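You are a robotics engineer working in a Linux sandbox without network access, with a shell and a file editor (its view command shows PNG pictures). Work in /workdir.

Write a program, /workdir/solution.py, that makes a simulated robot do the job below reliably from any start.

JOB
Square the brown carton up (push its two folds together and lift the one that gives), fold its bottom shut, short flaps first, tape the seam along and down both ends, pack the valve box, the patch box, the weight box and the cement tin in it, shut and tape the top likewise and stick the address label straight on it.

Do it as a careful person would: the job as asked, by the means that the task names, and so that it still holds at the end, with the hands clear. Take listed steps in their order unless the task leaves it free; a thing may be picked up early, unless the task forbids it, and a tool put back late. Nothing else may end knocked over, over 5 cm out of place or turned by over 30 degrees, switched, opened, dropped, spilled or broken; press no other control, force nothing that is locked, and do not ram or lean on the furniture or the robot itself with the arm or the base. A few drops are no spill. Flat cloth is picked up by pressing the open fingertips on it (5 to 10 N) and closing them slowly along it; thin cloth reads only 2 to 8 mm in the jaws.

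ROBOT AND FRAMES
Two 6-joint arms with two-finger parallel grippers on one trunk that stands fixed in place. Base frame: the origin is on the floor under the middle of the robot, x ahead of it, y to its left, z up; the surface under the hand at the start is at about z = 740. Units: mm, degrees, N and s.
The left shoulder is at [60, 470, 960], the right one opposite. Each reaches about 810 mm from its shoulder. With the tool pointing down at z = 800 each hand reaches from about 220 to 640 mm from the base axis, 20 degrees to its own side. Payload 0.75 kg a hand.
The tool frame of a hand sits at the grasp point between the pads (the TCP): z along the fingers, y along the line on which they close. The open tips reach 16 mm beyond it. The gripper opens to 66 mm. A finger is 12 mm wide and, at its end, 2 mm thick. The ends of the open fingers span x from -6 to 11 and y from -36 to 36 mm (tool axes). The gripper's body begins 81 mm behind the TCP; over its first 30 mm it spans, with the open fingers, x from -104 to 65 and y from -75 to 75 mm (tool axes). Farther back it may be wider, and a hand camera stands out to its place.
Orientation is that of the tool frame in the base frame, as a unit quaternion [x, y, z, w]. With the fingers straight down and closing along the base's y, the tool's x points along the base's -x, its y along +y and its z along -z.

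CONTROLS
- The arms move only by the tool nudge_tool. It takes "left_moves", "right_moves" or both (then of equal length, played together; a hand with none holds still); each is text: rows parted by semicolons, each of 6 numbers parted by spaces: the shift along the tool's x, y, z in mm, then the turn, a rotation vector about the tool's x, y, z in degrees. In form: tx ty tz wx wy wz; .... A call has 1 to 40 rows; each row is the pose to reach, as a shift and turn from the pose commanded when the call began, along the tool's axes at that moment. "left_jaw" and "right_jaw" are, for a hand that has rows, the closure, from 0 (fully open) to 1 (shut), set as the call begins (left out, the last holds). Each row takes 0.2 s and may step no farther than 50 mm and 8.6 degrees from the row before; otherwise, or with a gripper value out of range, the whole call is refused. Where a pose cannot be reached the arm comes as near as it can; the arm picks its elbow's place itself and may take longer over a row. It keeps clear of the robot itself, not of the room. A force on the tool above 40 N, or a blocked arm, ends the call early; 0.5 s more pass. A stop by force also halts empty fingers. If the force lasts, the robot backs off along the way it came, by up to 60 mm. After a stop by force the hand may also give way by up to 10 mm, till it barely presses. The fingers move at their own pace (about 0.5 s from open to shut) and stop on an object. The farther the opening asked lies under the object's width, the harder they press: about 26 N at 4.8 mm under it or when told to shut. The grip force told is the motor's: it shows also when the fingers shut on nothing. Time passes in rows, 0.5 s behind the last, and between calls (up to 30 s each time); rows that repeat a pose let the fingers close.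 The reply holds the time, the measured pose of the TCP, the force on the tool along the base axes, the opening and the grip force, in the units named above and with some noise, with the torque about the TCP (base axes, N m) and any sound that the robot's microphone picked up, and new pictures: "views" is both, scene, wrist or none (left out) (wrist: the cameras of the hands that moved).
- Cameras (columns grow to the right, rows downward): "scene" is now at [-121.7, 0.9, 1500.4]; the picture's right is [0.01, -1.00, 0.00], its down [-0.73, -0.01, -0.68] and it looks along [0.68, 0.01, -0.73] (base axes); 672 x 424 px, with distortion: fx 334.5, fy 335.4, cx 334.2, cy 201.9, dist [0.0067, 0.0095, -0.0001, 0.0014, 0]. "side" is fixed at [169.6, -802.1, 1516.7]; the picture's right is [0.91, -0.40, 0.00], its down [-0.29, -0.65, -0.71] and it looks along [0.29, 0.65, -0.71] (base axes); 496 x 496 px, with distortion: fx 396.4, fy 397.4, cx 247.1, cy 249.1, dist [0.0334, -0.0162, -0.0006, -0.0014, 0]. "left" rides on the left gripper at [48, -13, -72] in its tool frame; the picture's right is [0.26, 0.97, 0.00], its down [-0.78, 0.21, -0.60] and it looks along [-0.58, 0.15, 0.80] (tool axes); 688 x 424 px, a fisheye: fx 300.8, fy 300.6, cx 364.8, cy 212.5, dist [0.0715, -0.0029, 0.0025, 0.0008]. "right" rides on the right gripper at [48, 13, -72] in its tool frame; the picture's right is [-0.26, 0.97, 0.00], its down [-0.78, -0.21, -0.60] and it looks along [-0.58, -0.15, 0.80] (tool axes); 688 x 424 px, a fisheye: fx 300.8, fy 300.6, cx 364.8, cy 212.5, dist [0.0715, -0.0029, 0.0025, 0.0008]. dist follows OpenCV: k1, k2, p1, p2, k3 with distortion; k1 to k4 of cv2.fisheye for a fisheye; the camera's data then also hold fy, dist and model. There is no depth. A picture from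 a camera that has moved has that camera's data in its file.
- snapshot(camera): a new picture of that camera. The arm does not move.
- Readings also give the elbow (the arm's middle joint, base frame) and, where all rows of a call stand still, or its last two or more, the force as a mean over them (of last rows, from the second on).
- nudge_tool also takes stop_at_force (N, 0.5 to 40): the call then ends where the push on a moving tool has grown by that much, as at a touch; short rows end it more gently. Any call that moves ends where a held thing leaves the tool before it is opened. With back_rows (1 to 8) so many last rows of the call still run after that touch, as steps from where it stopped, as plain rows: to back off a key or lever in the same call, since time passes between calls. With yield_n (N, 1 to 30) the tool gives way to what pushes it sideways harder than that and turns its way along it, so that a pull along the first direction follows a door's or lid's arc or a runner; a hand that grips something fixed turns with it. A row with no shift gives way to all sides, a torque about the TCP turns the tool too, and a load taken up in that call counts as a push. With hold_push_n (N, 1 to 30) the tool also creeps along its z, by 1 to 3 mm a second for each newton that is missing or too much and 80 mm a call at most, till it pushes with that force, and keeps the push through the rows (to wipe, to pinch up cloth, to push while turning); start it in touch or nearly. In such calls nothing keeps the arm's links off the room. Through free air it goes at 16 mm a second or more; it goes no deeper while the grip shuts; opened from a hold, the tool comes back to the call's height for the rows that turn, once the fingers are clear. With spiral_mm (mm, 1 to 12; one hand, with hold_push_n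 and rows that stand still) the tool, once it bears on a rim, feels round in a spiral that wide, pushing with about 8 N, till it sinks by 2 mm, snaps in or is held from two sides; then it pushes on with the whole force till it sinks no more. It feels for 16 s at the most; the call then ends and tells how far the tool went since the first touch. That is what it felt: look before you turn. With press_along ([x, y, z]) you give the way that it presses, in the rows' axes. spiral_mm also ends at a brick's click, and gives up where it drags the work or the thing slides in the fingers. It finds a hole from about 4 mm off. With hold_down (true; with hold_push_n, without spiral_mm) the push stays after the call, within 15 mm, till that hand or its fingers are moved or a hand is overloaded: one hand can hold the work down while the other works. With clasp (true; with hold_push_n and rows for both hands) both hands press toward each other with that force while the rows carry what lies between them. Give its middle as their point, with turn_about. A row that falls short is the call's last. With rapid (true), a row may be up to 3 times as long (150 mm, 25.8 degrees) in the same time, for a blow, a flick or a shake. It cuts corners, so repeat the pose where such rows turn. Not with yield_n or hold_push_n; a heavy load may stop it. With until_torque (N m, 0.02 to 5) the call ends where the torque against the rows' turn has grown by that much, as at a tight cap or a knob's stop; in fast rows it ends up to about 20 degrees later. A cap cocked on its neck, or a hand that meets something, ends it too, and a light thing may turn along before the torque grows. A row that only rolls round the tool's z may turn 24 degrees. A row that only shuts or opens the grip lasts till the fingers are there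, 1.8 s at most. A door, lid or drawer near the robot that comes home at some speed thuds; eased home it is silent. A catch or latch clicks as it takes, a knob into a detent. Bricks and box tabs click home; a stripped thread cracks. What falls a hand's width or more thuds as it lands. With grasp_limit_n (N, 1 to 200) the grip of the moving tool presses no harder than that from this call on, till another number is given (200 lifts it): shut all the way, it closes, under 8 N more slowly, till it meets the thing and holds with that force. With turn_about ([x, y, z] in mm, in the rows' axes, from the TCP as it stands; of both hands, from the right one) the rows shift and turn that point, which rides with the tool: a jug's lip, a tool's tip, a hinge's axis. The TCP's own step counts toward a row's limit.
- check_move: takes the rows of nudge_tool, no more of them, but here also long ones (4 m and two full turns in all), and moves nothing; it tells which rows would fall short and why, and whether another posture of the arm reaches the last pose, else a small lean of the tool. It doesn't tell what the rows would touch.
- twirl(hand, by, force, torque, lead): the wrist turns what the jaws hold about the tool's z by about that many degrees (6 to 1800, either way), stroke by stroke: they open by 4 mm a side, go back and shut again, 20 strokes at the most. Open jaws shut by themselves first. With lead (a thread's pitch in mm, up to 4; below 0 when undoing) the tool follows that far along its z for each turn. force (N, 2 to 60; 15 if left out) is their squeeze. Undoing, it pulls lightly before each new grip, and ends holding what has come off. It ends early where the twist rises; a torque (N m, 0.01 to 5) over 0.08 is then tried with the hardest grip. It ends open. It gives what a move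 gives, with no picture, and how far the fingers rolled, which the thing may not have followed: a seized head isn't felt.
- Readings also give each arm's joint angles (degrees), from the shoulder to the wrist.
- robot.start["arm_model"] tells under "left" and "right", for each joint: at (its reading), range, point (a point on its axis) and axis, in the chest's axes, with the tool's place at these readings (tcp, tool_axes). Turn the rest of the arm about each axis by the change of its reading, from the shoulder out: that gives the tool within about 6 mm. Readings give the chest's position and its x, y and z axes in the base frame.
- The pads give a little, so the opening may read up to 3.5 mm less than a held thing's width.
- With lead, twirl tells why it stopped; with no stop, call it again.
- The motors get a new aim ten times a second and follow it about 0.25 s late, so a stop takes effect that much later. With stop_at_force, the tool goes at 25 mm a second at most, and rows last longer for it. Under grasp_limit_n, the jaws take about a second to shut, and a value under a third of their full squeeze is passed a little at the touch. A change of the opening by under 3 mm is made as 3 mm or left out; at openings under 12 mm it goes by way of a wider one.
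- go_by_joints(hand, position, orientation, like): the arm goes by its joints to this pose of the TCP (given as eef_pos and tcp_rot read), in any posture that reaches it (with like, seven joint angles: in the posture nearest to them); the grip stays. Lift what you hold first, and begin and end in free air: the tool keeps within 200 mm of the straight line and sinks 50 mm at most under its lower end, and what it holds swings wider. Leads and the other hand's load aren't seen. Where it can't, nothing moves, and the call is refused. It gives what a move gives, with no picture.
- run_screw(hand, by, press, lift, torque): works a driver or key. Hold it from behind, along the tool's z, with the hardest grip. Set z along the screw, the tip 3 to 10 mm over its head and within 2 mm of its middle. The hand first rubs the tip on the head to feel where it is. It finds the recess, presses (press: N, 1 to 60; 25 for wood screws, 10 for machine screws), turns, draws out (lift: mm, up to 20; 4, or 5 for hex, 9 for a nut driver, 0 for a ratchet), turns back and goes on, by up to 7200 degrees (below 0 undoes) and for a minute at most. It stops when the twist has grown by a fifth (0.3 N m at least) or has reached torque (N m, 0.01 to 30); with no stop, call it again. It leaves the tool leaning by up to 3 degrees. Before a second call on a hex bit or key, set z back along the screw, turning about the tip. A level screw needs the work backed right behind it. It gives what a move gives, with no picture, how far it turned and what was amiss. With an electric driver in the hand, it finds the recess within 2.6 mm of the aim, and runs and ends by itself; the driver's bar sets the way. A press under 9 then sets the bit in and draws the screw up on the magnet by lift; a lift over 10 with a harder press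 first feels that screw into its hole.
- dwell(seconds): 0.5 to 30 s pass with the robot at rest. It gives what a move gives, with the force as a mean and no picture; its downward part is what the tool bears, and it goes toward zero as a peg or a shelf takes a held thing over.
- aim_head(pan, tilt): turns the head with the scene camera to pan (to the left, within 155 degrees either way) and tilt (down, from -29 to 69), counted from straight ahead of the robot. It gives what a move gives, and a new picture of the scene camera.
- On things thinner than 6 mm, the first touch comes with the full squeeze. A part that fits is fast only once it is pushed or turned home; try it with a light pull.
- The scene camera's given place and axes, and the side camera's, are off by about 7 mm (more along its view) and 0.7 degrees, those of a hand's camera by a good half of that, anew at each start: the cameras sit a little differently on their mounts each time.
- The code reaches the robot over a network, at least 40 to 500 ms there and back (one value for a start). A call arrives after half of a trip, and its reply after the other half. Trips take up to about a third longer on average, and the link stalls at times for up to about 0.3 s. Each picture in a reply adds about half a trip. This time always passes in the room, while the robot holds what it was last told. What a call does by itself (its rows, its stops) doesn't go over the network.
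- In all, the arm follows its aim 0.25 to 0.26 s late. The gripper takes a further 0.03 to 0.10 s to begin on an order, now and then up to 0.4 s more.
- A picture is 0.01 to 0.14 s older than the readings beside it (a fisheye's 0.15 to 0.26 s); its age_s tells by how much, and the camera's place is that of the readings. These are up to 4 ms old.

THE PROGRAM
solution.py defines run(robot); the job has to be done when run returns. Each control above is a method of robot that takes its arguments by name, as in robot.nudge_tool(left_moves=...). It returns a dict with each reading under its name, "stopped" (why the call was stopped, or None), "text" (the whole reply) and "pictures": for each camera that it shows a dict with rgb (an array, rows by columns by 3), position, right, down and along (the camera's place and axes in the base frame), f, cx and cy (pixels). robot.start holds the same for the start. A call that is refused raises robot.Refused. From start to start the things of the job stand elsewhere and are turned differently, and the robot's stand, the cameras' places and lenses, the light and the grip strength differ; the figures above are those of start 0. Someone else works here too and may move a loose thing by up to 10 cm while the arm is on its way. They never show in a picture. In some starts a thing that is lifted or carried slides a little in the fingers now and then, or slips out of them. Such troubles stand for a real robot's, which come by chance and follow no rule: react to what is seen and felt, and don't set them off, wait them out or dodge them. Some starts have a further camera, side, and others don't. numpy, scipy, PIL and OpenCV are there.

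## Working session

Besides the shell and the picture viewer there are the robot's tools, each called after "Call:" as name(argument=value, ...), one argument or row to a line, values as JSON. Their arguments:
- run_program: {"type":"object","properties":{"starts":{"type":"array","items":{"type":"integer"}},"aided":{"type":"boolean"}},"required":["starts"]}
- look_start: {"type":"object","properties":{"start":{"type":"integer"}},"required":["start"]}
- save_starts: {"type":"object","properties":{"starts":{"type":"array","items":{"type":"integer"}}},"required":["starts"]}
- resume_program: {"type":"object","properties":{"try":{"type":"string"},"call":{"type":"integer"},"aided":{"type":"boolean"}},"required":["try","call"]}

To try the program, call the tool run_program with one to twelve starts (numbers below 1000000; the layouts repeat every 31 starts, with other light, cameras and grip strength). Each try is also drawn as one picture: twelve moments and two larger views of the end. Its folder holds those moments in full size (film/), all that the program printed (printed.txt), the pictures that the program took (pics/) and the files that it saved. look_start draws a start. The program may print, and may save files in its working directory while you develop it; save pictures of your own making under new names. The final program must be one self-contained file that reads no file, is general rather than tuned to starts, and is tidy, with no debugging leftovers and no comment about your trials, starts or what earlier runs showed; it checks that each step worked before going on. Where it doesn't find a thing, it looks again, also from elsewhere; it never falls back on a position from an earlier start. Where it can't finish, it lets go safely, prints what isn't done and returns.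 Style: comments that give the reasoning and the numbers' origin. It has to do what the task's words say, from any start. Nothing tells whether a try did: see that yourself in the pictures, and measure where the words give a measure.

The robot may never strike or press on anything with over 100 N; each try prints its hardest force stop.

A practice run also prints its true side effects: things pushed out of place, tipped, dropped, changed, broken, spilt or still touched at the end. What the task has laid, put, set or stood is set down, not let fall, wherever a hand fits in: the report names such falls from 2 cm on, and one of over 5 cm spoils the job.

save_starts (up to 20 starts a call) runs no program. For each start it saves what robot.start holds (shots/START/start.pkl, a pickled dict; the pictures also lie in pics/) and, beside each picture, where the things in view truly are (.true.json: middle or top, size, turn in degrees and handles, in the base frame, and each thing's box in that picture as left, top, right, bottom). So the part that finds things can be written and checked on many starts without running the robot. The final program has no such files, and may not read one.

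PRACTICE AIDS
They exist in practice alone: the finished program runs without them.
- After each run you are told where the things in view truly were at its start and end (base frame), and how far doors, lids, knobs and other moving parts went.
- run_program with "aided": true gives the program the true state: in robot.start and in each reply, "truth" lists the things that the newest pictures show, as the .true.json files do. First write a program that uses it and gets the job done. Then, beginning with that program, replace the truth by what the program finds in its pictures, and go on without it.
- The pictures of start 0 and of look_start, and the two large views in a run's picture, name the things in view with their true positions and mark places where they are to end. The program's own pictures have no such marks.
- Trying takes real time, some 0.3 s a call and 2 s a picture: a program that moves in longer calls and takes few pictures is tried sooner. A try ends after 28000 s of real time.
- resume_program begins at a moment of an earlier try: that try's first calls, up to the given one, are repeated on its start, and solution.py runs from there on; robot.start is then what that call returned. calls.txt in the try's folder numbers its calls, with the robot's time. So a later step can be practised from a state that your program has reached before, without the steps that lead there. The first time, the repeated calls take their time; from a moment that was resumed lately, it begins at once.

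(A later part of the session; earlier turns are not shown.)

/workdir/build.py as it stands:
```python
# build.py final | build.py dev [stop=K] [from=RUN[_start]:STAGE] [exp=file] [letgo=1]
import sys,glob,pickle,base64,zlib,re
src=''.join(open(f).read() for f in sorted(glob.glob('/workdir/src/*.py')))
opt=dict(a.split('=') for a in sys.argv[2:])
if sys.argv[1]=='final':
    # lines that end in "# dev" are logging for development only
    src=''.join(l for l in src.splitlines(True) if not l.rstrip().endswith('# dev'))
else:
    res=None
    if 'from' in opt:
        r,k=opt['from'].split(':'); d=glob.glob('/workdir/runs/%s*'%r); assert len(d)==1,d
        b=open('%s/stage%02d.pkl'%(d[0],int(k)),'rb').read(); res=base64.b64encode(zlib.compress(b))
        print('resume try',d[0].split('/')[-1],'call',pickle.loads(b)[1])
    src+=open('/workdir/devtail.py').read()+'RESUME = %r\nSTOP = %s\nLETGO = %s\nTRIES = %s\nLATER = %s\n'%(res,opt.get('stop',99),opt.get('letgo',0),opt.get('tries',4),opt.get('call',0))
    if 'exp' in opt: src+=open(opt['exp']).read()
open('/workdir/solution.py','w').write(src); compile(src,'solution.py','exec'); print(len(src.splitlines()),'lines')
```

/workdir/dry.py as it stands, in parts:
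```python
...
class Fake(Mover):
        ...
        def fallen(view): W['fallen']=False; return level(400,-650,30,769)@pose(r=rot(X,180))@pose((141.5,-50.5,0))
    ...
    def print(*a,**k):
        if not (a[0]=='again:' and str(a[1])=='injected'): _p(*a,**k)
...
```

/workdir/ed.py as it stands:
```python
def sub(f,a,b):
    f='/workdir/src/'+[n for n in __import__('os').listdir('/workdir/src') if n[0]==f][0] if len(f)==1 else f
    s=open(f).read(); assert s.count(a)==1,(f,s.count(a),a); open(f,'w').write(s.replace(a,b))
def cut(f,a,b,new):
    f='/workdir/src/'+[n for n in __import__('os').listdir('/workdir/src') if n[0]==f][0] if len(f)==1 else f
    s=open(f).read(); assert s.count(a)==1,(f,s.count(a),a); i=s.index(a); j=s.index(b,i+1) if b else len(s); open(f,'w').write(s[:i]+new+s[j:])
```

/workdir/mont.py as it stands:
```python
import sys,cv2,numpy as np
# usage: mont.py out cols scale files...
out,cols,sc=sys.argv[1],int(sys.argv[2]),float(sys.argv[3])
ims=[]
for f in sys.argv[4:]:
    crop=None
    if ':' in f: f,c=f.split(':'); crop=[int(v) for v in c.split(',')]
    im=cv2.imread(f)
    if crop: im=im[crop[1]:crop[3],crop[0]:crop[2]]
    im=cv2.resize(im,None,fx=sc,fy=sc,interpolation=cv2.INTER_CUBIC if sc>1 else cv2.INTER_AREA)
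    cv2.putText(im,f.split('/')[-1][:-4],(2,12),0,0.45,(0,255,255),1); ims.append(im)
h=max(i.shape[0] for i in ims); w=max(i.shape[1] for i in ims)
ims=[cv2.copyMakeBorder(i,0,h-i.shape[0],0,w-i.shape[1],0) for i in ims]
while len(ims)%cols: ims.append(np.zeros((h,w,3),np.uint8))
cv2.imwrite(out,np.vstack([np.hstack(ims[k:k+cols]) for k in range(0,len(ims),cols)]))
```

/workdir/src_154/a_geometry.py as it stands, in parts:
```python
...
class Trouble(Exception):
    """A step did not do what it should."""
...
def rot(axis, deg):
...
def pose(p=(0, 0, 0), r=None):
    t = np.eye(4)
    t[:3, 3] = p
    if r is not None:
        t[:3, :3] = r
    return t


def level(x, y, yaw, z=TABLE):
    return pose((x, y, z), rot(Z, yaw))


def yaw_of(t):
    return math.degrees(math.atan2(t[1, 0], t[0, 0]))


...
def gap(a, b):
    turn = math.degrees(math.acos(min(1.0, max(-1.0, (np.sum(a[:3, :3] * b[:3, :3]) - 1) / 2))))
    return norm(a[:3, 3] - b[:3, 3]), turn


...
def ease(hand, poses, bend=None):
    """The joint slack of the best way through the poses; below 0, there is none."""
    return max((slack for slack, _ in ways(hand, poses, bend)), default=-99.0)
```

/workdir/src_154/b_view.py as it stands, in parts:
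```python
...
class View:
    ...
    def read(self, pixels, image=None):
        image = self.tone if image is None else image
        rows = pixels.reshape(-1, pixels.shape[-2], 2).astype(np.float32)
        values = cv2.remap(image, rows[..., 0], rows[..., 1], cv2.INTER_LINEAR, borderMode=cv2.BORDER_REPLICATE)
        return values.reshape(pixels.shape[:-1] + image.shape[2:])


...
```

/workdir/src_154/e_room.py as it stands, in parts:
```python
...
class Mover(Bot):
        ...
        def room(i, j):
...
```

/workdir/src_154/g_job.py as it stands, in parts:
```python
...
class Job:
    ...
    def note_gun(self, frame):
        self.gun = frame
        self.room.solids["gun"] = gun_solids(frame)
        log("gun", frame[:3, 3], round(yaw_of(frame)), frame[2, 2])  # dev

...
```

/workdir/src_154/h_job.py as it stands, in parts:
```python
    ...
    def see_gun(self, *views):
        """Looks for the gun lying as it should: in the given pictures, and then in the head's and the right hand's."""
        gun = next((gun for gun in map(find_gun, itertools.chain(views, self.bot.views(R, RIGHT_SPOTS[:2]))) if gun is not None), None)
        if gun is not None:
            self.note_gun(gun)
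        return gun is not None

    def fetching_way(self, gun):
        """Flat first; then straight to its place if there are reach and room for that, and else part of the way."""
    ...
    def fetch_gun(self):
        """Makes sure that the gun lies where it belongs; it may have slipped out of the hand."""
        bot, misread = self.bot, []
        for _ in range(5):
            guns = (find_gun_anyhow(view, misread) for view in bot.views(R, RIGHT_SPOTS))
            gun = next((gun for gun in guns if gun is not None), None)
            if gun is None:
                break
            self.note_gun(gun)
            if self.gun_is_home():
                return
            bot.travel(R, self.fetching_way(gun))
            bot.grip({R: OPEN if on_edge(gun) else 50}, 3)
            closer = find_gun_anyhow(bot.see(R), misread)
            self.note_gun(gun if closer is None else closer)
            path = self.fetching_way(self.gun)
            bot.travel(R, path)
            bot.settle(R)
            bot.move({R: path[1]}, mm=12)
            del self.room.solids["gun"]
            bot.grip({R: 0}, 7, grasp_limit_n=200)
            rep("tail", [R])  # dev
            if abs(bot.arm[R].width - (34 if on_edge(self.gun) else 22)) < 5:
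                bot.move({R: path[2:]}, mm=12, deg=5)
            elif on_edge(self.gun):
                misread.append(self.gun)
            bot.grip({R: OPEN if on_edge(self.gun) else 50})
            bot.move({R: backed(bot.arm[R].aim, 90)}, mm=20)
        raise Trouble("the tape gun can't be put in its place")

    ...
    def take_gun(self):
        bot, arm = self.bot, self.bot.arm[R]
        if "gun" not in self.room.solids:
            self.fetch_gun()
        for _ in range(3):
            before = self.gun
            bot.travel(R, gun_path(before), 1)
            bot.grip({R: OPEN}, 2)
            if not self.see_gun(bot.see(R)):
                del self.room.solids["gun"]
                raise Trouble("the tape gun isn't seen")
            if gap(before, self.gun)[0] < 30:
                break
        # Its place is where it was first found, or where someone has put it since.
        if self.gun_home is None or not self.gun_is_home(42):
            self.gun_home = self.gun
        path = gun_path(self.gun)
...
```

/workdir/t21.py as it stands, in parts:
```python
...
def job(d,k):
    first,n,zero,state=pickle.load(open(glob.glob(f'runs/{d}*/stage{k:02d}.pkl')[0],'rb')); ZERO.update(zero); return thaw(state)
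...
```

```bash
cd /workdir; cat devtail.py | sed -n '1,200p' | grep -n "LATER" ; python3 build.py dev from=153_start132:6 call=219 stop=8 tries=6 letgo=1
```

```text
88:        if LATER:
89:            Spy.n = LATER; [a.halt() for a in JOB.bot.arm.values()]; JOB.recover()
resume try 153_start132 call 160
2903 lines
```

Call:
resume_program(
  try="153_start132",
  call=219,
  aided=true,
)

```text
start 132: the program ran to its end; ended at 582 s after 70 calls; force stops 0; side effects: depot carton left bottom is still touched; depot carton back bottom is still touched; depot carton right bottom is still touched; depot carton front bottom is still touched; picture: runs/154_start132/film.png
truly, at the start (base frame, mm): brown carton middle [393.0, -13.0, 742.0], turned -90.0 degrees; valve box middle [305.0, 192.0, 761.0], turned -29.0 degrees; brown carton inside top [349.0, -13.0, 828.0], turned -90.0 degrees; patch box middle [346.0, 364.0, 756.0], turned -57.0 degrees; weight box middle [446.0, 322.0, 757.0], turned -13.0 degrees; cement tin middle [467.0, 174.0, 766.0], turned -117.0 degrees; address label middle [568.0, 277.0, 815.0], turned -107.0 degrees; brown carton left wall middle [394.0, 22.0, 749.0], turned to 2.0 degrees (shut 90.0, open 0.0); brown carton left bottom flap middle [304.0, 23.0, 749.0], turned to 0.0 degrees (shut 90.0, open 0.0); brown carton front bottom flap middle [300.0, -12.0, 742.0], turned to 0.0 degrees (shut 90.0, open 0.0); brown carton left top flap middle [484.0, 21.0, 749.0], turned to 0.0 degrees (shut 90.0, open 0.0); brown carton front top flap middle [487.0, -14.0, 742.0], turned to 0.0 degrees (shut 90.0, open 0.0); brown carton back wall middle [392.0, -183.0, 752.0], turned to 178.0 degrees (shut 90.0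, open 0.0); brown carton back bottom flap middle [298.0, -182.0, 752.0], turned to 0.0 degrees (shut 90.0, open 0.0); label feeder middle [593.0, 269.0, 777.0], turned -107.0 degrees; brown carton back top flap middle [486.0, -184.0, 752.0], turned to 0.0 degrees (shut 90.0, open 0.0)
truly, at the end (base frame, mm): brown carton middle [446.0, -405.0, 1092.0], turned -74.0 degrees; valve box middle [308.0, 481.0, 761.0], turned -40.0 degrees; brown carton inside top [476.0, -405.0, 1184.0], turned -74.0 degrees; patch box middle [346.0, 364.0, 756.0], turned -57.0 degrees; weight box middle [446.0, 322.0, 757.0], turned -13.0 degrees; cement tin middle [467.0, 174.0, 766.0], turned -117.0 degrees; address label middle [568.0, 277.0, 815.0], turned -107.0 degrees; brown carton back bottom flap middle [490.0, -407.0, 1255.0], turned to 37.9 degrees (shut 90.0, open 0.0); brown carton front bottom flap middle [426.0, -417.0, 1168.0], turned to 64.5 degrees (shut 90.0, open 0.0); brown carton back wall middle [566.0, -383.0, 1215.0], turned to 90.2 degrees (shut 90.0, open 0.0); brown carton left bottom flap middle [458.0, -328.0, 1187.0], turned to 100.1 degrees (shut 90.0, open 0.0); brown carton right bottom flap middle [495.0, -481.0, 1181.0], turned to 88.2 degrees (shut 90.0, open 0.0); brown carton left wall middle [473.0, -277.0, 1163.0], turned to 89.8 degrees (shut 90.0, open 0.0); brown carton right wall middle [539.0, -511.0, 1144.0], turned to 89.8 degrees (shut 90.0, open 0.0); brown carton back top flap middle [629.0, -360.0, 1150.0], turned to -0.4 degrees (shut 90.0, open 0.0); brown carton front top flap middle [509.0, -382.0, 1027.0], turned to 1.1 degrees (shut 90.0, open 0.0)
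truly, parts that move: brown carton left wall turns from 90 (shut) to 0 (open) degrees: 2 at the start, 2 to 133 on the way, 89.8 at the end; brown carton left bottom flap turns from 90 (shut) to 0 (open) degrees: 0 at the start, 0 to 112.5 on the way, 100.1 at the end; brown carton front bottom flap turns from 90 (shut) to 0 (open) degrees: 0 at the start, 0 to 90.3 on the way, 64.5 at the end; brown carton left top flap turns from 90 (shut) to 0 (open) degrees: 0 at the start, -0.6 to 0 on the way, -0.6 at the end; brown carton front top flap turns from 90 (shut) to 0 (open) degrees: 0 at the start, -2.2 to 7.9 on the way, 1.1 at the end; brown carton back wall turns from 90 (shut) to 0 (open) degrees: 178 at the start, 47 to 178 on the way, 90.2 at the end; brown carton back bottom flap turns from 90 (shut) to 0 (open) degrees: 0 at the start, -1.9 to 90.3 on the way, 37.9 at the end; brown carton back top flap turns from 90 (shut) to 0 (open) degrees: 0 at the start, -0.4 to 5.6 on the way, -0.4 at the end
again: the flap isn't in the fingers [('fold_long', 2231), ('pinch', 2124)]
Trying again, as the flap isn't in the fingers.
again: the carton isn't seen standing [('fold_long', 2212), ('see_flaps', 2171), ('see_standing', 2158)]
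Trying again, as the carton isn't seen standing.
again: the carton isn't seen standing [('fold_long', 2212), ('see_flaps', 2171), ('see_standing', 2158)]
Trying again, as the carton isn't seen standing.
again: the carton isn't seen standing [('fold_long', 2212), ('see_flaps', 2171), ('see_standing', 2158)]
Trying again, as the carton isn't seen standing.
again: the carton isn't seen standing [('fold_long', 2212), ('see_flaps', 2171), ('see_standing', 2158)]
Trying again, as the carton isn't seen standing.
again: the carton isn't seen standing [('fold_long', 2212), ('see_flaps', 2171), ('see_standing', 2158)]
FAILED 6 fold the bottom's long flaps Trouble("the carton isn't seen standing")
```

```bash
cd /workdir; python3 build.py dev from=153_start132:7 call=219 stop=8 tries=6 letgo=1
```

```text
resume try 153_start132 call 200
2903 lines
```

Call:
resume_program(
  try="153_start132",
  call=219,
  aided=true,
)

```text
start 132: the program ran to its end; ended at 517 s after 69 calls; force stops 0; side effects: none; picture: runs/155_start132/film.png
truly, at the start (base frame, mm): brown carton middle [393.0, -13.0, 742.0], turned -90.0 degrees; valve box middle [305.0, 192.0, 761.0], turned -29.0 degrees; brown carton inside top [349.0, -13.0, 828.0], turned -90.0 degrees; patch box middle [346.0, 364.0, 756.0], turned -57.0 degrees; weight box middle [446.0, 322.0, 757.0], turned -13.0 degrees; cement tin middle [467.0, 174.0, 766.0], turned -117.0 degrees; address label middle [568.0, 277.0, 815.0], turned -107.0 degrees; brown carton left wall middle [394.0, 22.0, 749.0], turned to 2.0 degrees (shut 90.0, open 0.0); brown carton left bottom flap middle [304.0, 23.0, 749.0], turned to 0.0 degrees (shut 90.0, open 0.0); brown carton front bottom flap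 middle [300.0, -12.0, 742.0], turned to 0.0 degrees (shut 90.0, open 0.0); brown carton left top flap middle [484.0, 21.0, 749.0], turned to 0.0 degrees (shut 90.0, open 0.0); brown carton front top flap middle [487.0, -14.0, 742.0], turned to 0.0 degrees (shut 90.0, open 0.0); brown carton back wall middle [392.0, -183.0, 752.0], turned to 178.0 degrees (shut 90.0, open 0.0); brown carton back bottom flap middle [298.0, -182.0, 752.0], turned to 0.0 degrees (shut 90.0, open 0.0); label feeder middle [593.0, 269.0, 777.0], turned -107.0 degrees; brown carton back top flap middle [486.0, -184.0, 752.0], turned to 0.0 degrees (shut 90.0, open 0.0)
truly, at the end (base frame, mm): brown carton middle [313.0, -240.0, 876.0], turned -52.0 degrees; valve box middle [308.0, 481.0, 761.0], turned -40.0 degrees; brown carton inside top [382.0, -186.0, 921.0], turned -52.0 degrees; patch box middle [346.0, 364.0, 756.0], turned -57.0 degrees; weight box middle [446.0, 322.0, 757.0], turned -13.0 degrees; cement tin middle [467.0, 174.0, 766.0], turned -117.0 degrees; address label middle [568.0, 277.0, 815.0], turned -107.0 degrees; brown carton right bottom flap middle [433.0, -249.0, 924.0], turned to 88.7 degrees (shut 90.0, open 0.0); brown carton back bottom flap middle [426.0, -158.0, 953.0], turned to 53.2 degrees (shut 90.0, open 0.0); brown carton front bottom flap middle [341.0, -218.0, 953.0], turned to 53.0 degrees (shut 90.0, open 0.0); brown carton right wall middle [458.0, -284.0, 876.0], turned to 88.3 degrees (shut 90.0, open 0.0); brown carton left bottom flap middle [334.0, -127.0, 924.0], turned to 88.7 degrees (shut 90.0, open 0.0); brown carton back wall middle [453.0, -136.0, 876.0], turned to 91.7 degrees (shut 90.0, open 0.0); spare tape roll middle [470.0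, 450.0, 764.0], turned -90.0 degrees; brown carton right top flap middle [458.0, -284.0, 787.0], turned to 0.0 degrees (shut 90.0, open 0.0); brown carton left wall middle [308.0, -92.0, 876.0], turned to 88.3 degrees (shut 90.0, open 0.0)
truly, parts that move: brown carton left wall turns from 90 (shut) to 0 (open) degrees: 2 at the start, 2 to 88.3 on the way, 88.3 at the end; brown carton left bottom flap turns from 90 (shut) to 0 (open) degrees: 0 at the start, 0 to 90 on the way, 88.7 at the end; brown carton front bottom flap turns from 90 (shut) to 0 (open) degrees: 0 at the start, 0 to 89.5 on the way, 53 at the end; brown carton left top flap turns from 90 (shut) to 0 (open) degrees: 0 at the start, -0.6 to 0 on the way, -0.6 at the end; brown carton front top flap turns from 90 (shut) to 0 (open) degrees: 0 at the start, 0 to 0.9 on the way, 0.9 at the end; brown carton back wall turns from 90 (shut) to 0 (open) degrees: 178 at the start, 91.7 to 178 on the way, 91.7 at the end; brown carton back bottom flap turns from 90 (shut) to 0 (open) degrees: 0 at the start, 0 to 90.3 on the way, 53.2 at the end; brown carton back top flap turns from 90 (shut) to 0 (open) degrees: 0 at the start, 0 to 1.1 on the way, 1.1 at the end
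again: the tape gun isn't seen [('lay_tape', 2507), ('take_gun', 2360)]
Trying again, as the tape gun isn't seen.
again: the right arm can't reach [ 420. -471.  624.] [('lay_tape', 2507), ('take_gun', 2356), ('travel', 1276)]
Trying again, as the right arm can't reach [ 420. -471.  624.].
again: the right arm can't reach [ 420. -471.  624.] [('lay_tape', 2507), ('take_gun', 2356), ('travel', 1276)]
Trying again, as the right arm can't reach [ 420. -471.  624.].
again: the right arm can't reach [ 420. -471.  624.] [('lay_tape', 2507), ('take_gun', 2356), ('travel', 1276)]
Trying again, as the right arm can't reach [ 420. -471.  624.].
again: the right arm can't reach [ 420. -471.  624.] [('lay_tape', 2507), ('take_gun', 2356), ('travel', 1276)]
Trying again, as the right arm can't reach [ 420. -471.  624.].
again: the right arm can't reach [ 420. -471.  624.] [('lay_tape', 2507), ('take_gun', 2356), ('travel', 1276)]
FAILED 7 tape the bottom Trouble("the right arm can't reach [ 420. -471.  624.]")
```

```bash
cd /workdir; cat exp44.py; sed -n 75,110p devtail.py; grep -n "def find_gun_anyhow" -A8 src/d_things.py; sed -n 40,112p src/g_job.py
```

```text
_rec = Job.recover; ONCE_ = []
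def recover(self):
    if not ONCE_: ONCE_.append(1); self.bot.arm[R].load = None
    return _rec(self)
Job.recover = recover
def before(job):
    job.bot.clear_off(L, R); g = find_gun_anyhow(job.bot.see())
    if g is None or not on_edge(g): raise SystemExit("not on edge")
    pickle.dump(({k: x for k, x in vars(v).items() if k not in ("rgb", "tone")}, self.casts[camera], {h: a.pose for h, a in self.arm.items()}), open("s%03d_%s.pkl" % (Spy.n, camera), "wb"))
    return v
Bot.see = see
_print = print
def print(*a, **k):
    if "file" not in k: log("PRINT", *a)
    _print(*a, **k)
def run(robot):
    global JOB
    spy = Spy(robot); first = 0
    if RESUME:
        first, Spy.n, zero, state = pickle.loads(zlib.decompress(base64.b64decode(RESUME)))
        ZERO.update(zero); JOB = thaw(state); JOB.bot.robot = spy; JOB.bot.heard = []; JOB.bot.take(robot.start)
        if LATER:
            Spy.n = LATER; [a.halt() for a in JOB.bot.arm.values()]; JOB.recover()
        if "before" in globals(): before(JOB)
    else:
        JOB = Job(spy)
    steps = JOB.steps()
    names = [w for w, _ in steps]
    for k in range(first, len(steps)):
        if k >= STOP: break
        t0 = time.process_time()
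        try:
            JOB.attempt(steps[k][1], TRIES)
        except Exception as e:
            log("FAILED", k, names[k], repr(e), [(f.name, f.lineno) for f in traceback.extract_tb(e.__traceback__)][1:])
            _print("FAILED", k, names[k], repr(e)[:200])
            if isinstance(e, Trouble) and LETGO: JOB.let_go()
            return
        log("=== done", k, names[k], "cpu %.0f" % (time.process_time() - t0), "t", JOB.bot.reply.get("t"))
        pickle.dump((k + 1, Spy.n, dict(ZERO), freeze(JOB)), open("stage%02d.pkl" % (k + 1), "wb"))
    _print("reached step", min(STOP, len(steps)))
    if "experiment" in globals():
        try: experiment(JOB)
        except Exception as e:
170:def find_gun_anyhow(view, misread=()):
171-    gun = find_gun(view)
172-    return find_fallen_gun(view, misread) if gun is None else gun
173-
174-
175-def looks_shut(view, top):
176-    """A shut end is evenly lit (its log brightness spreads by 0.02 to 0.06), while an open one is not (0.2 or more)."""
177-    return view.read(view.pixel(at(top, grid((-65, -45, 45, 65), range(-90, 91, 20), [0]))))[:, 2].std() < 0.14
178-
                + [(f"pack the {name}", functools.partial(self.pack, name)) for name in SIZES]
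                + [("slide the carton back", self.slide_back)] + shutting("top")
                + [("stick the label on", self.stick_label), ("check the label", self.check_label)])

    def attempt(self, step, count=6):
        """Each step begins from how things are, so after trouble it can be done again."""
        for k in range(count):
            self.again = k
            try:
                if self.again:
                    self.recover()
                return step()
            except Trouble as trouble:
                print("again:", trouble, [(f.name, f.lineno) for f in traceback.extract_tb(trouble.__traceback__)][1:4])  # dev
                if k == count - 1:
                    raise
                print(f"Trying again, as {trouble}.")

    def recover(self):
        """Takes the hands out of touch, and sets a carried good down again or finds where it fell."""
        holding = self.holding_shut()
        if holding:
            # A stop takes the push off both hands, and the flaps would lift this one.
            self.bot.move({L: holding_seam(self.top, -30)}, mm=8)
        self.bot.back_off(R)
        if not holding:
            self.bot.back_off(L)
        if self.carried and self.bot.arm[L].load is not None:
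            self.set_down(self.carried[0])
        self.carried = None
        for name in [name for name in self.goods if name not in self.room.solids]:
            self.see_good(name)

    def let_go(self):
        """Leaves everything lying and the hands clear, as far as that can still be done."""
        for step in (self.recover, self.put_gun_back, lambda: self.bot.back_off(L), lambda: self.bot.clear_off(L, R)):
                step()

    # ------------------------------------------------------------ looking

    def note_good(self, good):
        self.goods[good.name] = good
        self.room.solids[good.name] = [good_solid(good)]
        t = Spy.T.get(good.name)  # dev
        log(good.name, good.size, good.frame[:2, 3], round(yaw_of(good.frame)), t and ("err", good.frame[:2, 3] - t["centre"][:2], round(wrap(yaw_of(good.frame) - t["yaw"], 180)), t["tilt"]))  # dev

    def see_good(self, name):
        """Finds a good on the bench, or else in the open carton, and then strikes it off."""
        packing = self.top is not None and self.top[2, 3] < TABLE + ON_BOTTOM + 1 and self.top[2, 2] > 0.9
        for view in self.bot.views(L, [self.top[:2, 3], *LEFT_SPOTS] if packing else LEFT_SPOTS):
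            # Farther to the right lies the gun, whose handle would pass for the patch box.
            for miss, good in find_good(view, name, lambda p: on_bench(p) and p[1] > -380):
                if packing and np.all(np.abs(at(inv(self.top), good.frame[:3, 3])[:2]) < (HALF_SHORT, HALF_LONG)):
                    log(name, "in carton", good.size, at(inv(self.top), good.frame[:3, 3]), "%.1f" % miss)  # dev
                    del self.goods[name]
                    return self.room.solids.pop(name, None)
                if miss < 4.5:
                    return self.note_good(good)
        raise Trouble(f"the {name} isn't seen")

    def note_gun(self, frame):
        self.gun = frame
        self.room.solids["gun"] = gun_solids(frame)
        log("gun", frame[:3, 3], round(yaw_of(frame)), frame[2, 2])  # dev

    def see_flat(self, view, guess, reach, turn):
        x, support = locate(view, flat_model, [guess], reach, turn, (8, 8, 3))
        log("flat", x, "%.2f" % support, carton_words())  # dev
        if support < 0.4:
            raise Trouble("the flat carton isn't seen")
        self.flat = level(*x)
        self.room.solids["carton"] = [Solid(self.flat, (-FLAT_HALF, -FLAT_LONG, 0), (FLAT_HALF, 0, 14))]
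```

```bash
cd /workdir; cat > e302.py <<'EOF'
from ed import *
sub('h', '''        if "gun" not in self.room.solids:
            self.fetch_gun()
        for _ in range(3):''', '''        if "gun" not in self.room.solids:
            # Until it has been lifted, it can't have fallen.
            if self.gun_home is not None:
                self.fetch_gun()
            elif not self.see_gun():
                raise Trouble("the tape gun isn't seen")
        for _ in range(3):''')
EOF
grep -n "see_gun\|self.gun =\|self.gun," src/*.py; grep -n "def views" -A22 src/*.py; cat > exp49.py <<'EOF'
def before(job):
    job.gun_home = job.gun; del job.room.solids["gun"]
EOF

```

```text
src/g_job.py:24:        self.gun = self.gun_home = self.hold = self.label = self.twist = self.flat = self.top = None
src/g_job.py:102:        self.gun = frame
src/g_job.py:125:        if not self.see_gun():
src/g_job.py:130:                               at(self.gun, np.vstack([ring(-105, 59, 56, (-29, 29)), HANDLE, block((-180, 12), (-12, 32), (-29, 26))]))])
src/h_job.py:4:    def see_gun(self, *views):
src/h_job.py:85:            if not self.see_gun(bot.see(R)):
src/e_room.py:239:    def views(self, hand, spots):
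src/e_room.py-240-        """The head's picture; then, for as long as more are asked for, the hand's from over each spot (x, y)."""
src/e_room.py-241-        self.clear_off(hand)
src/e_room.py-242-        yield self.see()
src/e_room.py-243-        for spot in (vec(*spot, TABLE) for spot in spots):
src/e_room.py-244-            home = unit((SHOULDER[hand] - spot) * (1, 1, 0))
src/e_room.py-245-            view = self.look_from(hand, [spot + 340 * Z + off * home for off in (20, 70, 120, 170, 220)], spot)
src/e_room.py-246-            if view is not None:
src/e_room.py-247-                yield view
```

```bash
cd /workdir; cat > e302.py <<'EOF'
from ed import *
sub('h', '''            gun = next((gun for gun in guns if gun is not None), None)
            if gun is None:
                break
''', '''            # Until it has been lifted, it can only lie right side up.
            gun = next((gun for gun in guns if gun is not None and (self.gun_home is not None or gun[2, 2] > 0.9)), None)
            if gun is None:
                break
''')
EOF
python3 e302.py; python3 build.py dev from=153_start132:7 call=219 stop=8 tries=6 letgo=1 exp=exp49.py
```

```text
resume try 153_start132 call 200
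2906 lines
```

Call:
resume_program(
  try="153_start132",
  call=219,
  aided=true,
)

```text
start 132: the program ran to its end; ended at 768 s after 173 calls; force stops 1, the hardest at 52 N; side effects: depot gun is still touched; picture: runs/156_start132/film.png
truly, at the start (base frame, mm): brown carton middle [393.0, -13.0, 742.0], turned -90.0 degrees; valve box middle [305.0, 192.0, 761.0], turned -29.0 degrees; brown carton inside top [349.0, -13.0, 828.0], turned -90.0 degrees; patch box middle [346.0, 364.0, 756.0], turned -57.0 degrees; weight box middle [446.0, 322.0, 757.0], turned -13.0 degrees; cement tin middle [467.0, 174.0, 766.0], turned -117.0 degrees; address label middle [568.0, 277.0, 815.0], turned -107.0 degrees; brown carton left wall middle [394.0, 22.0, 749.0], turned to 2.0 degrees (shut 90.0, open 0.0); brown carton left bottom flap middle [304.0, 23.0, 749.0], turned to 0.0 degrees (shut 90.0, open 0.0); brown carton front bottom flap middle [300.0, -12.0, 742.0], turned to 0.0 degrees (shut 90.0, open 0.0); brown carton left top flap middle [484.0, 21.0, 749.0], turned to 0.0 degrees (shut 90.0, open 0.0); brown carton front top flap middle [487.0, -14.0, 742.0], turned to 0.0 degrees (shut 90.0, open 0.0); brown carton back wall middle [392.0, -183.0, 752.0], turned to 178.0 degrees (shut 90.0, open 0.0); brown carton back bottom flap middle [298.0, -182.0, 752.0], turned to 0.0 degrees (shut 90.0, open 0.0); label feeder middle [593.0, 269.0, 777.0], turned -107.0 degrees; brown carton back top flap middle [486.0, -184.0, 752.0], turned to 0.0 degrees (shut 90.0, open 0.0)
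truly, at the end (base frame, mm): brown carton middle [315.0, -239.0, 876.0], turned -53.0 degrees; valve box middle [308.0, 481.0, 761.0], turned -40.0 degrees; brown carton inside top [384.0, -186.0, 921.0], turned -53.0 degrees; patch box middle [346.0, 364.0, 756.0], turned -57.0 degrees; weight box middle [446.0, 322.0, 757.0], turned -13.0 degrees; cement tin middle [467.0, 174.0, 766.0], turned -117.0 degrees; address label middle [568.0, 277.0, 815.0], turned -107.0 degrees; red tape gun middle [283.0, -56.0, 1180.0], turned -54.0 degrees; brown carton left bottom flap middle [337.0, -125.0, 923.0], turned to 90.0 degrees (shut 90.0, open 0.0); brown carton back bottom flap middle [421.0, -162.0, 927.0], turned to 90.3 degrees (shut 90.0, open 0.0); brown carton left wall middle [312.0, -90.0, 876.0], turned to 89.1 degrees (shut 90.0, open 0.0); brown carton back wall middle [455.0, -136.0, 876.0], turned to 90.9 degrees (shut 90.0, open 0.0); brown carton front bottom flap middle [350.0, -213.0, 927.0], turned to 90.2 degrees (shut 90.0, open 0.0); brown carton right bottom flap middle [433.0, -249.0, 923.0], turned to 90.0 degrees (shut 90.0, open 0.0); brown carton left top flap middle [311.0, -90.0, 787.0], turned to -0.5 degrees (shut 90.0, open 0.0); brown carton back top flap middle [454.0, -136.0, 783.0], turned to 1.4 degrees (shut 90.0, open 0.0)
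truly, parts that move: brown carton left wall turns from 90 (shut) to 0 (open) degrees: 2 at the start, 2 to 89.2 on the way, 89.1 at the end; brown carton left bottom flap turns from 90 (shut) to 0 (open) degrees: 0 at the start, 0 to 90 on the way, 90 at the end; brown carton front bottom flap turns from 90 (shut) to 0 (open) degrees: 0 at the start, 0 to 90.3 on the way, 90.2 at the end; brown carton left top flap turns from 90 (shut) to 0 (open) degrees: 0 at the start, -0.6 to 0 on the way, -0.5 at the end; brown carton front top flap turns from 90 (shut) to 0 (open) degrees: 0 at the start, -1.3 to 1 on the way, 0.2 at the end; brown carton back wall turns from 90 (shut) to 0 (open) degrees: 178 at the start, 90.8 to 178 on the way, 90.9 at the end; brown carton back bottom flap turns from 90 (shut) to 0 (open) degrees: 0 at the start, 0 to 90.3 on the way, 90.3 at the end; brown carton back top flap turns from 90 (shut) to 0 (open) degrees: 0 at the start, 0 to 3.3 on the way, 1.4 at the end
again: a move was stopped in row 16 (right hand): the force on the tool passed its limit at 52 N (the readings are from after the stop); the commanded pose is now the measured one [('lay_tape', 2508), ('take_gun', 2354), ('fetch_gun', 2327)]
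Trying again, as a move was stopped in row 16 (right hand): the force on the tool passed its limit at 52 N (the readings are from after the stop); the commanded pose is now the measured one.
reached step 8
```

```bash
cd /workdir; head -40 runs/156_start132/log.txt | cut -c1-260; grep -n "def fetching" -A32 src/f_moves.py
```

```text
#219 seam hold [ 1.4 -0.1  7.2]
#223 seam hold [-4.  15.2  5.6]
#224 standing [ 387.2 -187.3   38.2   -2.4   88.    93.1   93.9   87. ] 0.56 K [ 383.4 -187.7  876.2] yaw 38.2 l_z 0.00 h_z -1.00 th 88 lb=90 rb=90 fb=89 kb=90 lt=0 ft=0
#224 seam hold [-7.1 21.2  5.6]
#228 far end [-0.6  9.6 -0.6  1.8] 0.36
#230 gun [ 510.  -366.6  769. ] 34 -1.0
#233 gun [ 510.  -366.6  769. ] 34 -1.0
#237 tail r at [ 305.  -547.4  762.5] err [-0.9 -1.  -1.5] [0.2 0.2 0. ] F [-0.8  0.2  7.3] w 21.9
#240 nudge_tool stopped in row 16 (right hand): the force on the tool passed its limit at 52 N (the readin  [-1.8, 4.6, 1.5] [-2.1, -1.5, 3.9]
#240 PRINT again: a move was stopped in row 16 (right hand): the force on the tool passed its limit at 52 N (the readings are from after the stop); the commanded pose is now the measured one [('lay_tape', 2508), ('take_gun', 2354), ('fetch_gun', 2327)]
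#240 PRINT Trying again, as a move was stopped in row 16 (right hand): the force on the tool passed its limit at 52 N (the readings are from after the stop); the commanded pose is now the measured one.
#240 seam hold [-1.6 -2.1  8. ]
#246 gun [ 557.3 -673.3  754. ] -58 4.0972432764445166e-17
#249 gun [ 557.3 -673.3  754. ] -58 4.0972432764445166e-17
#253 tail r at [ 472.1 -536.5  882.2] err [-0.5 -0.9 -2.1] [ 0.3 -0.1 -0.7] F [-7.   2.1  1.4] w 34.5
#258 gun [ 540.2 -673.9  754. ] -65 6.077592338067842e-17
#261 gun [ 540.2 -673.9  754. ] -65 6.077592338067842e-17
#265 tail r at [ 436.7 -444.7  759.3] err [ 1.2 -0.3  3. ] [-0.4 -0.3  0.3] F [-2.5  0.9 16.3] w 17.9
#269 gun [ 527.2 -682.2  769. ] -59 1.0
#272 gun [ 527.2 -682.2  769. ] -59 1.0
#276 tail r at [ 435.6 -464.9  763.5] err [ 1.9  0.3 -0.5] [ 0.1 -0.1 -0.5] F [-10.9  -1.8   5.2] w 21.8
#283 gun [ 644.1 -409.3  769. ] 30 1.0
#284 seam hold [-3.9 16.4 17.5]
#284 seam hold [-3.9 16.4 17.5]
#289 standing [ 387.6 -187.2   38.1   -2.6   84.4   90.2   82.2   60.1] 0.61 K [ 383.4 -187.8  876.1] yaw 38.0 l_z -0.00 h_z -1.00 th 88 lb=88 rb=88 fb=53 kb=53 rt=0
#293 standing [ 387.5 -187.1   38.1   -2.7   83.7   86.8   82.2   60.2] 0.59 K [ 383.4 -187.8  876.1] yaw 38.0 l_z -0.00 h_z -1.00 th 88 lb=88 rb=88 fb=53 kb=53 rt=0
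#295 flip left [  10.   -15.    95.     0.   -25.  -159.7] False
#300 pinch l at [353.3 -70.3 976. ] err [ 1.2 -0.4 -1.5] [ 1.1 -0.9 -0.2] F [-4.8  8.5  4.5] w 2.6
#302 55 K [ 384.  -187.9  876.5] yaw 37.4 l_z -0.00 h_z -1.00 th 89 lb=88 rb=88 fb=52 kb=54 lt=0 kt=0
#302  l at [343.5 -76.3 966.5] err [0.5 0.8 1.6] [-0.1  0.1  0.4] F [-2.7 10.9  5.6] w 2.4
#302  r at [ 389.2 -185.9 1063.1] err [-0.  -0.2  0.3] [-0.5  0.   0.4] F [-3.5 -5.5 -3.8] w 65.6
#306 80 K [ 383.7 -188.9  876.2] yaw 37.4 l_z 0.00 h_z -1.00 th 89 lb=88 rb=89 fb=52 kb=78 lt=0 kt=0
#306  l at [334.8 -83.5 941.9] err [0.4 0.3 3.4] [-0.6  0.4  0.3] F [-4.4 13.3  8. ] w 2.4
#309 near K [ 384.7 -189.2  876.2] yaw 37.4 l_z 0.00 h_z -1.00 th 89 lb=89 rb=89 fb=78 kb=78 lt=0 ft=0
#309  l at [336.3 -84.4 941.4] err [ 1.9 -0.6  2.9] [-0.5  0.1  0.4] F [-1.9  8.   7. ] w 2.4
#309  r at [ 351.9 -143.2  956.5] err [ 0.2 -0.7  5.4] [ 0.4 -0.2  0. ] F [ 1.6  0.6 13.1] w 66.0
#312 over K [ 384.  -190.2  876.2] yaw 37.3 l_z 0.00 h_z -1.00 th 89 lb=88 rb=89 fb=53 kb=78 lt=0 kt=0
#312  r at [ 379.2 -254.6 1000.8] err [-0.2 -0.4 -0.7] [-0.1 -0.4  0.2] F [-11.2  -6.7  -3.8] w 66.0
#316 hand over K [ 385.  -187.2  876.2] yaw 37.3 l_z 0.00 h_z -1.00 th 89 lb=88 rb=88 fb=70 kb=69 lt=0 rt=0
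#316  l at [338.7 -80.1 952.8] err [ 0.5  0.8 -1. ] [0.3 0.1 0.1] F [  4.6 -12.2  -7.4] w 21.6
174:def fetching(gun, home, along, slant, facing, extra_turn):
175-    """A fallen gun is taken by its handle's tail, so that it swings down to hang. It can then be turned about the
176-    plumb line and be laid down with the right side up: the hand slants, which leaves the nose ahead, and sinks round it.
177-    extra_turn: 0, or 360 to turn the other way round."""
178-    tool, reach = on_fallen_gun(gun, along, slant, facing), 10 - along
179-    nose = at(home, (10, 33, 0))
180-    arc = [pose(nose + reach * (Z * sin(a) - home[:3, 0] * cos(a)) - (5 + 17 * sin(a)) * Z, axes(lean(tilt, home[:3, 0]), facing * home[:3, 1]))
181-           for a, tilt in zip((76, 65, 50, 35, 20, 10, 0), (35, 35, 30, 25, 20, 15, 10))]
182-    up, over = shifted(tool, (reach + 40) * Z), shifted(arc[0], 60 * Z)
183-    turn = wrap(yaw_of(home) + 90 - math.degrees(math.atan2(gun[1, 1], gun[0, 1])), 360)
184-    turn -= math.copysign(extra_turn, turn)
185-    swing = [pose(blend(up, over, s)[:3, 3], rot(Z, s * turn) @ up[:3, :3]) for s in np.linspace(0, 1, 9)]
186-    return [backed(tool, 110), tool] + swing + [over] + arc
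187-
188-
189-def shoving(axis, out):
190-    """Both hands against the end walls; low down, they come more from above so as to stay over the robot's stand."""
191-    low = np.interp(axis[2, 3] - TABLE, (80, 160), (1, 0))
192-    return {L: axis @ tips((HALF_LONG + 3 + out) * Y, lean(78 - 21 * low, -Y), X),
193-            R: axis @ tips(-(HALF_LONG + 3 + out) * Y, lean(78 - 12 * low, Y), Z)}
194-
195-
196-def sliding(start, goal):
197-    """The tips can't hold the full carton sideways: it only goes within some 15 degrees of its seam, which the arms
198-    can turn from 8 to 40 degrees. A way across that takes two legs; they meet toward the cleared middle of the bench."""
199-    way, sides = (goal - start)[:3, 3], np.array([rot(Z, heading) @ Y for heading in (-7, 55)])
200-    shares = np.linalg.solve(sides[:, :2].T, way[:2])
201-    route = [start]
202-    for leg in [way] if shares.prod() >= 0 else sorted(shares[:, None] * sides, key=lambda leg: abs(start[1, 3] + leg[1] + 120)):
203-        here, heading = route[-1][:3, 3], np.clip(wrap(math.degrees(math.atan2(-leg[0], leg[1])), 180), 8, 40)
204-        route += [level(*spot[:2], heading, here[2]) for spot in (here, here + leg)]
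205-    return route + [goal]
206-
```

View /workdir/runs/156_start132/film.png

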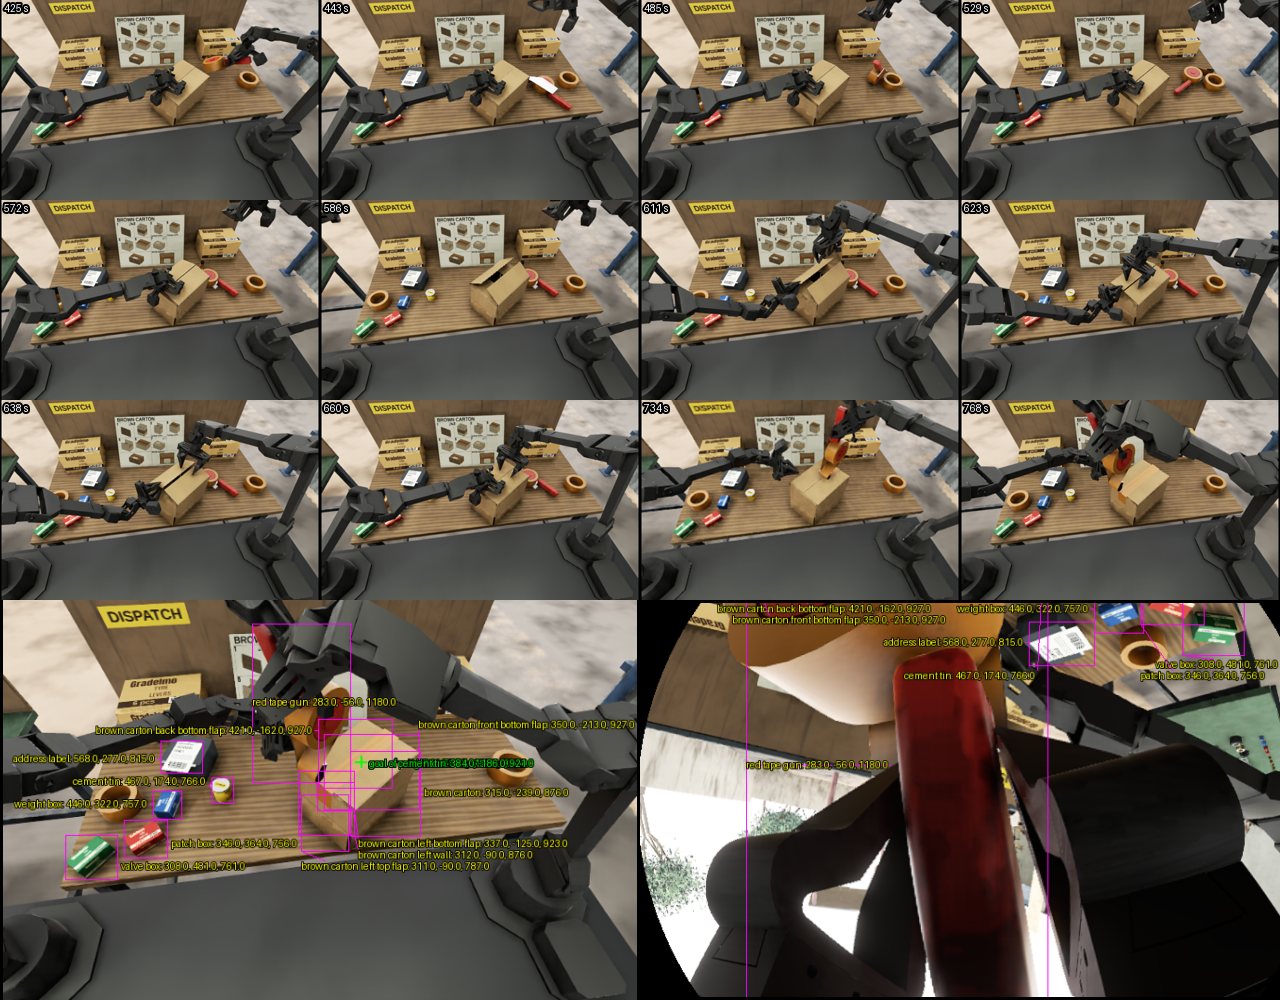

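```bash
cd /workdir; cat t21.py; grep -n "def pulling" -A14 src/f_moves.py; grep -n "def on_fallen_gun" -A8 src/f_moves.py; sed -n '236,243p' runs/156_start132/calls.txt; ls runs/156_start132 | head -40
```

```text
exec(open('t0.py').read())
tail=open('devtail.py').read()
exec(tail[tail.index('def thaw'):tail.index('def truth_carton')])
def job(d,k):
    first,n,zero,state=pickle.load(open(glob.glob(f'runs/{d}*/stage{k:02d}.pkl')[0],'rb')); ZERO.update(zero); return thaw(state)
def log(*a): pass
class Spy: T={}; n=0
def rep(*a): pass
def kt(*a): pass
def carton_words(): return ''
168:def pulling(gun, home, slant, facing):
169-    """Slides a fallen gun some way toward its place. Upside down, its side plate covers the handle's front."""
170-    tool, way = on_fallen_gun(gun, -184 if gun[2, 2] > 0 else -216, slant, facing), at(home, GUN_CENTRE) - at(gun, GUN_CENTRE)
171-    return [backed(tool, 110), tool, shifted(tool, min(100, norm(way)) * unit(way))]
172-
173-
174-def fetching(gun, home, along, slant, facing, extra_turn):
175-    """A fallen gun is taken by its handle's tail, so that it swings down to hang. It can then be turned about the
176-    plumb line and be laid down with the right side up: the hand slants, which leaves the nose ahead, and sinks round it.
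177-    extra_turn: 0, or 360 to turn the other way round."""
178-    tool, reach = on_fallen_gun(gun, along, slant, facing), 10 - along
179-    nose = at(home, (10, 33, 0))
180-    arc = [pose(nose + reach * (Z * sin(a) - home[:3, 0] * cos(a)) - (5 + 17 * sin(a)) * Z, axes(lean(tilt, home[:3, 0]), facing * home[:3, 1]))
181-           for a, tilt in zip((76, 65, 50, 35, 20, 10, 0), (35, 35, 30, 25, 20, 15, 10))]
182-    up, over = shifted(tool, (reach + 40) * Z), shifted(arc[0], 60 * Z)
151:def on_fallen_gun(gun, along, slant, facing):
152-    """facing: whether the tool's y is the gun's (1) or against it (-1)."""
153-    return pose(at(gun, (along, 33, 0)) - 5 * Z, axes(lean(slant, gun[:3, 0]), facing * gun[:3, 1]))
154-
155-
156-def laying_flat(gun, along, facing, roll):
157-    """A gun that stands on its edge is taken across its handle. A raised handle is brought down, turning in the pinch as
158-    the roll rolls back. Then the hand rolls it over, 42 mm up to keep the lower fingertip off the bench; it tips from 25 degrees on.
159-    Returns the hand's path and where the gun will lie."""
236 453.6 s nudge_tool
237 455.7 s nudge_tool
238 464.4 s nudge_tool
239 472.9 s nudge_tool
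240 476.5 s nudge_tool
241 478.4 s nudge_tool
242 479.8 s nudge_tool
243 482.3 s nudge_tool
calls.txt
film
film.png
log.txt
pics
printed.txt
s224_scene.pkl
s224_scene.png
s228_right.pkl
s228_right.png
s230_scene.pkl
s230_scene.png
s233_right.pkl
s233_right.png
s246_scene.pkl
s246_scene.png
s249_right.pkl
s249_right.png
s258_scene.pkl
s258_scene.png
s261_right.pkl
s261_right.png
s269_scene.pkl
s269_scene.png
s272_right.pkl
s272_right.png
s283_scene.pkl
s283_scene.png
s289_scene.pkl
s289_scene.png
s293_scene.pkl
s293_scene.png
s302_scene.pkl
s302_scene.png
s306_scene.pkl
s306_scene.png
s309_scene.pkl
s309_scene.png
s312_scene.pkl
s312_scene.png
```

```bash
cd /workdir; cat > t90.py <<'EOF'
exec(open('t21.py').read())
J=job('153_start132',7); J.gun_home=J.gun
print('home',J.gun_home[:3,3],yaw_of(J.gun_home))
g=level(510,-366.6,34,769)@pose(r=rot(X,180))
J.note_gun(g); p=J.fetching_way(g)
np.set_printoptions(precision=1,suppress=True)
n=0
for a,b in zip(p,p[1:]):
    d=gap(a,b); k=math.ceil(max(d[0]/12,d[1]/5)); 
    if b is not p[1]: n+=k
    print(n,b[:3,3],'z',b[:3,2].round(2),'y',b[:3,1].round(2),'ease %.1f'%ease(R,[b]))
EOF
python3 t90.py; python3 mont.py 2>/dev/null | head -3; ls runs/156_start132/film
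```

```text
home [ 643.6 -399.4  769. ] 31.075507418840697
0 [ 304.6 -544.9  764. ] z [-0.3 -0.2 -0.9] y [ 0.6 -0.8 -0. ] ease 19.7
27 [ 304.6 -544.9 1084. ] z [-0.3 -0.2 -0.9] y [ 0.6 -0.8 -0. ] ease 21.4
32 [ 338.7 -526.9 1083.4] z [-0.2 -0.3 -0.9] y [ 0.8 -0.6 -0. ] ease 25.4
37 [ 372.7 -508.9 1082.8] z [-0.1 -0.3 -0.9] y [ 1.  -0.2 -0. ] ease 30.8
42 [ 406.8 -490.9 1082.2] z [ 0.1 -0.3 -0.9] y [ 1.   0.2 -0. ] ease 34.5
47 [ 440.9 -472.9 1081.6] z [ 0.2 -0.3 -0.9] y [ 0.8  0.5 -0. ] ease 33.4
52 [ 474.9 -454.9 1081. ] z [ 0.3 -0.2 -0.9] y [ 0.6  0.8 -0. ] ease 31.7
57 [ 509.  -437.  1080.4] z [ 0.3 -0.1 -0.9] y [ 0.2  1.  -0. ] ease 29.1
62 [ 543.  -419.  1079.8] z [ 0.3  0.1 -0.9] y [-0.2  1.  -0. ] ease 24.8
67 [ 577.1 -401.  1079.2] z [ 0.3  0.2 -0.9] y [-0.5  0.9 -0. ] ease 17.8
71 [ 577.1 -401.  1079.2] z [ 0.5  0.3 -0.8] y [-0.5  0.9 -0. ] ease 27.1
77 [ 577.1 -401.  1019.2] z [ 0.5  0.3 -0.8] y [-0.5  0.9 -0. ] ease 32.0
82 [ 533.8 -427.1 1002.4] z [ 0.5  0.3 -0.8] y [-0.5  0.9 -0. ] ease 38.6
88 [ 481.  -458.9  965.5] z [ 0.4  0.3 -0.9] y [-0.5  0.9 -0. ] ease 38.8
94 [ 438.7 -484.4  914.9] z [ 0.4  0.2 -0.9] y [-0.5  0.9  0. ] ease 34.6
100 [ 409.8 -501.8  854. ] z [ 0.3  0.2 -0.9] y [-0.5  0.9  0. ] ease 27.1
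104 [ 398.9 -508.3  809.7] z [ 0.2  0.1 -1. ] y [-0.5  0.9  0. ] ease 22.1
108 [ 395.3 -510.5  764. ] z [ 0.1  0.1 -1. ] y [-0.5  0.9  0. ] ease 17.5
00_425s.png
01_443s.png
02_485s.png
03_529s.png
04_572s.png
05_586s.png
06_611s.png
07_623s.png
08_638s.png
09_660s.png
10_734s.png
11_768s.png
```

View /workdir/runs/156_start132/s249_right.png

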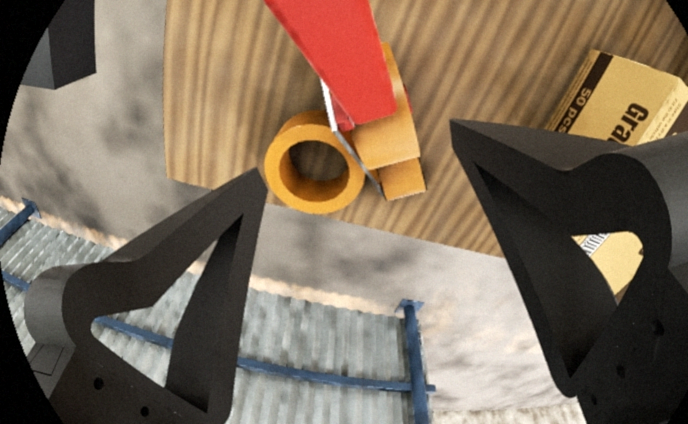

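```bash
cd /workdir; python3 build.py final; python3 lint.py; cp solution.py final_157.py; rm -rf src_157 src_154 final_154.py; cp -r src src_157; grep -c "# dev" solution.py
```

```text
2733 lines
0
```

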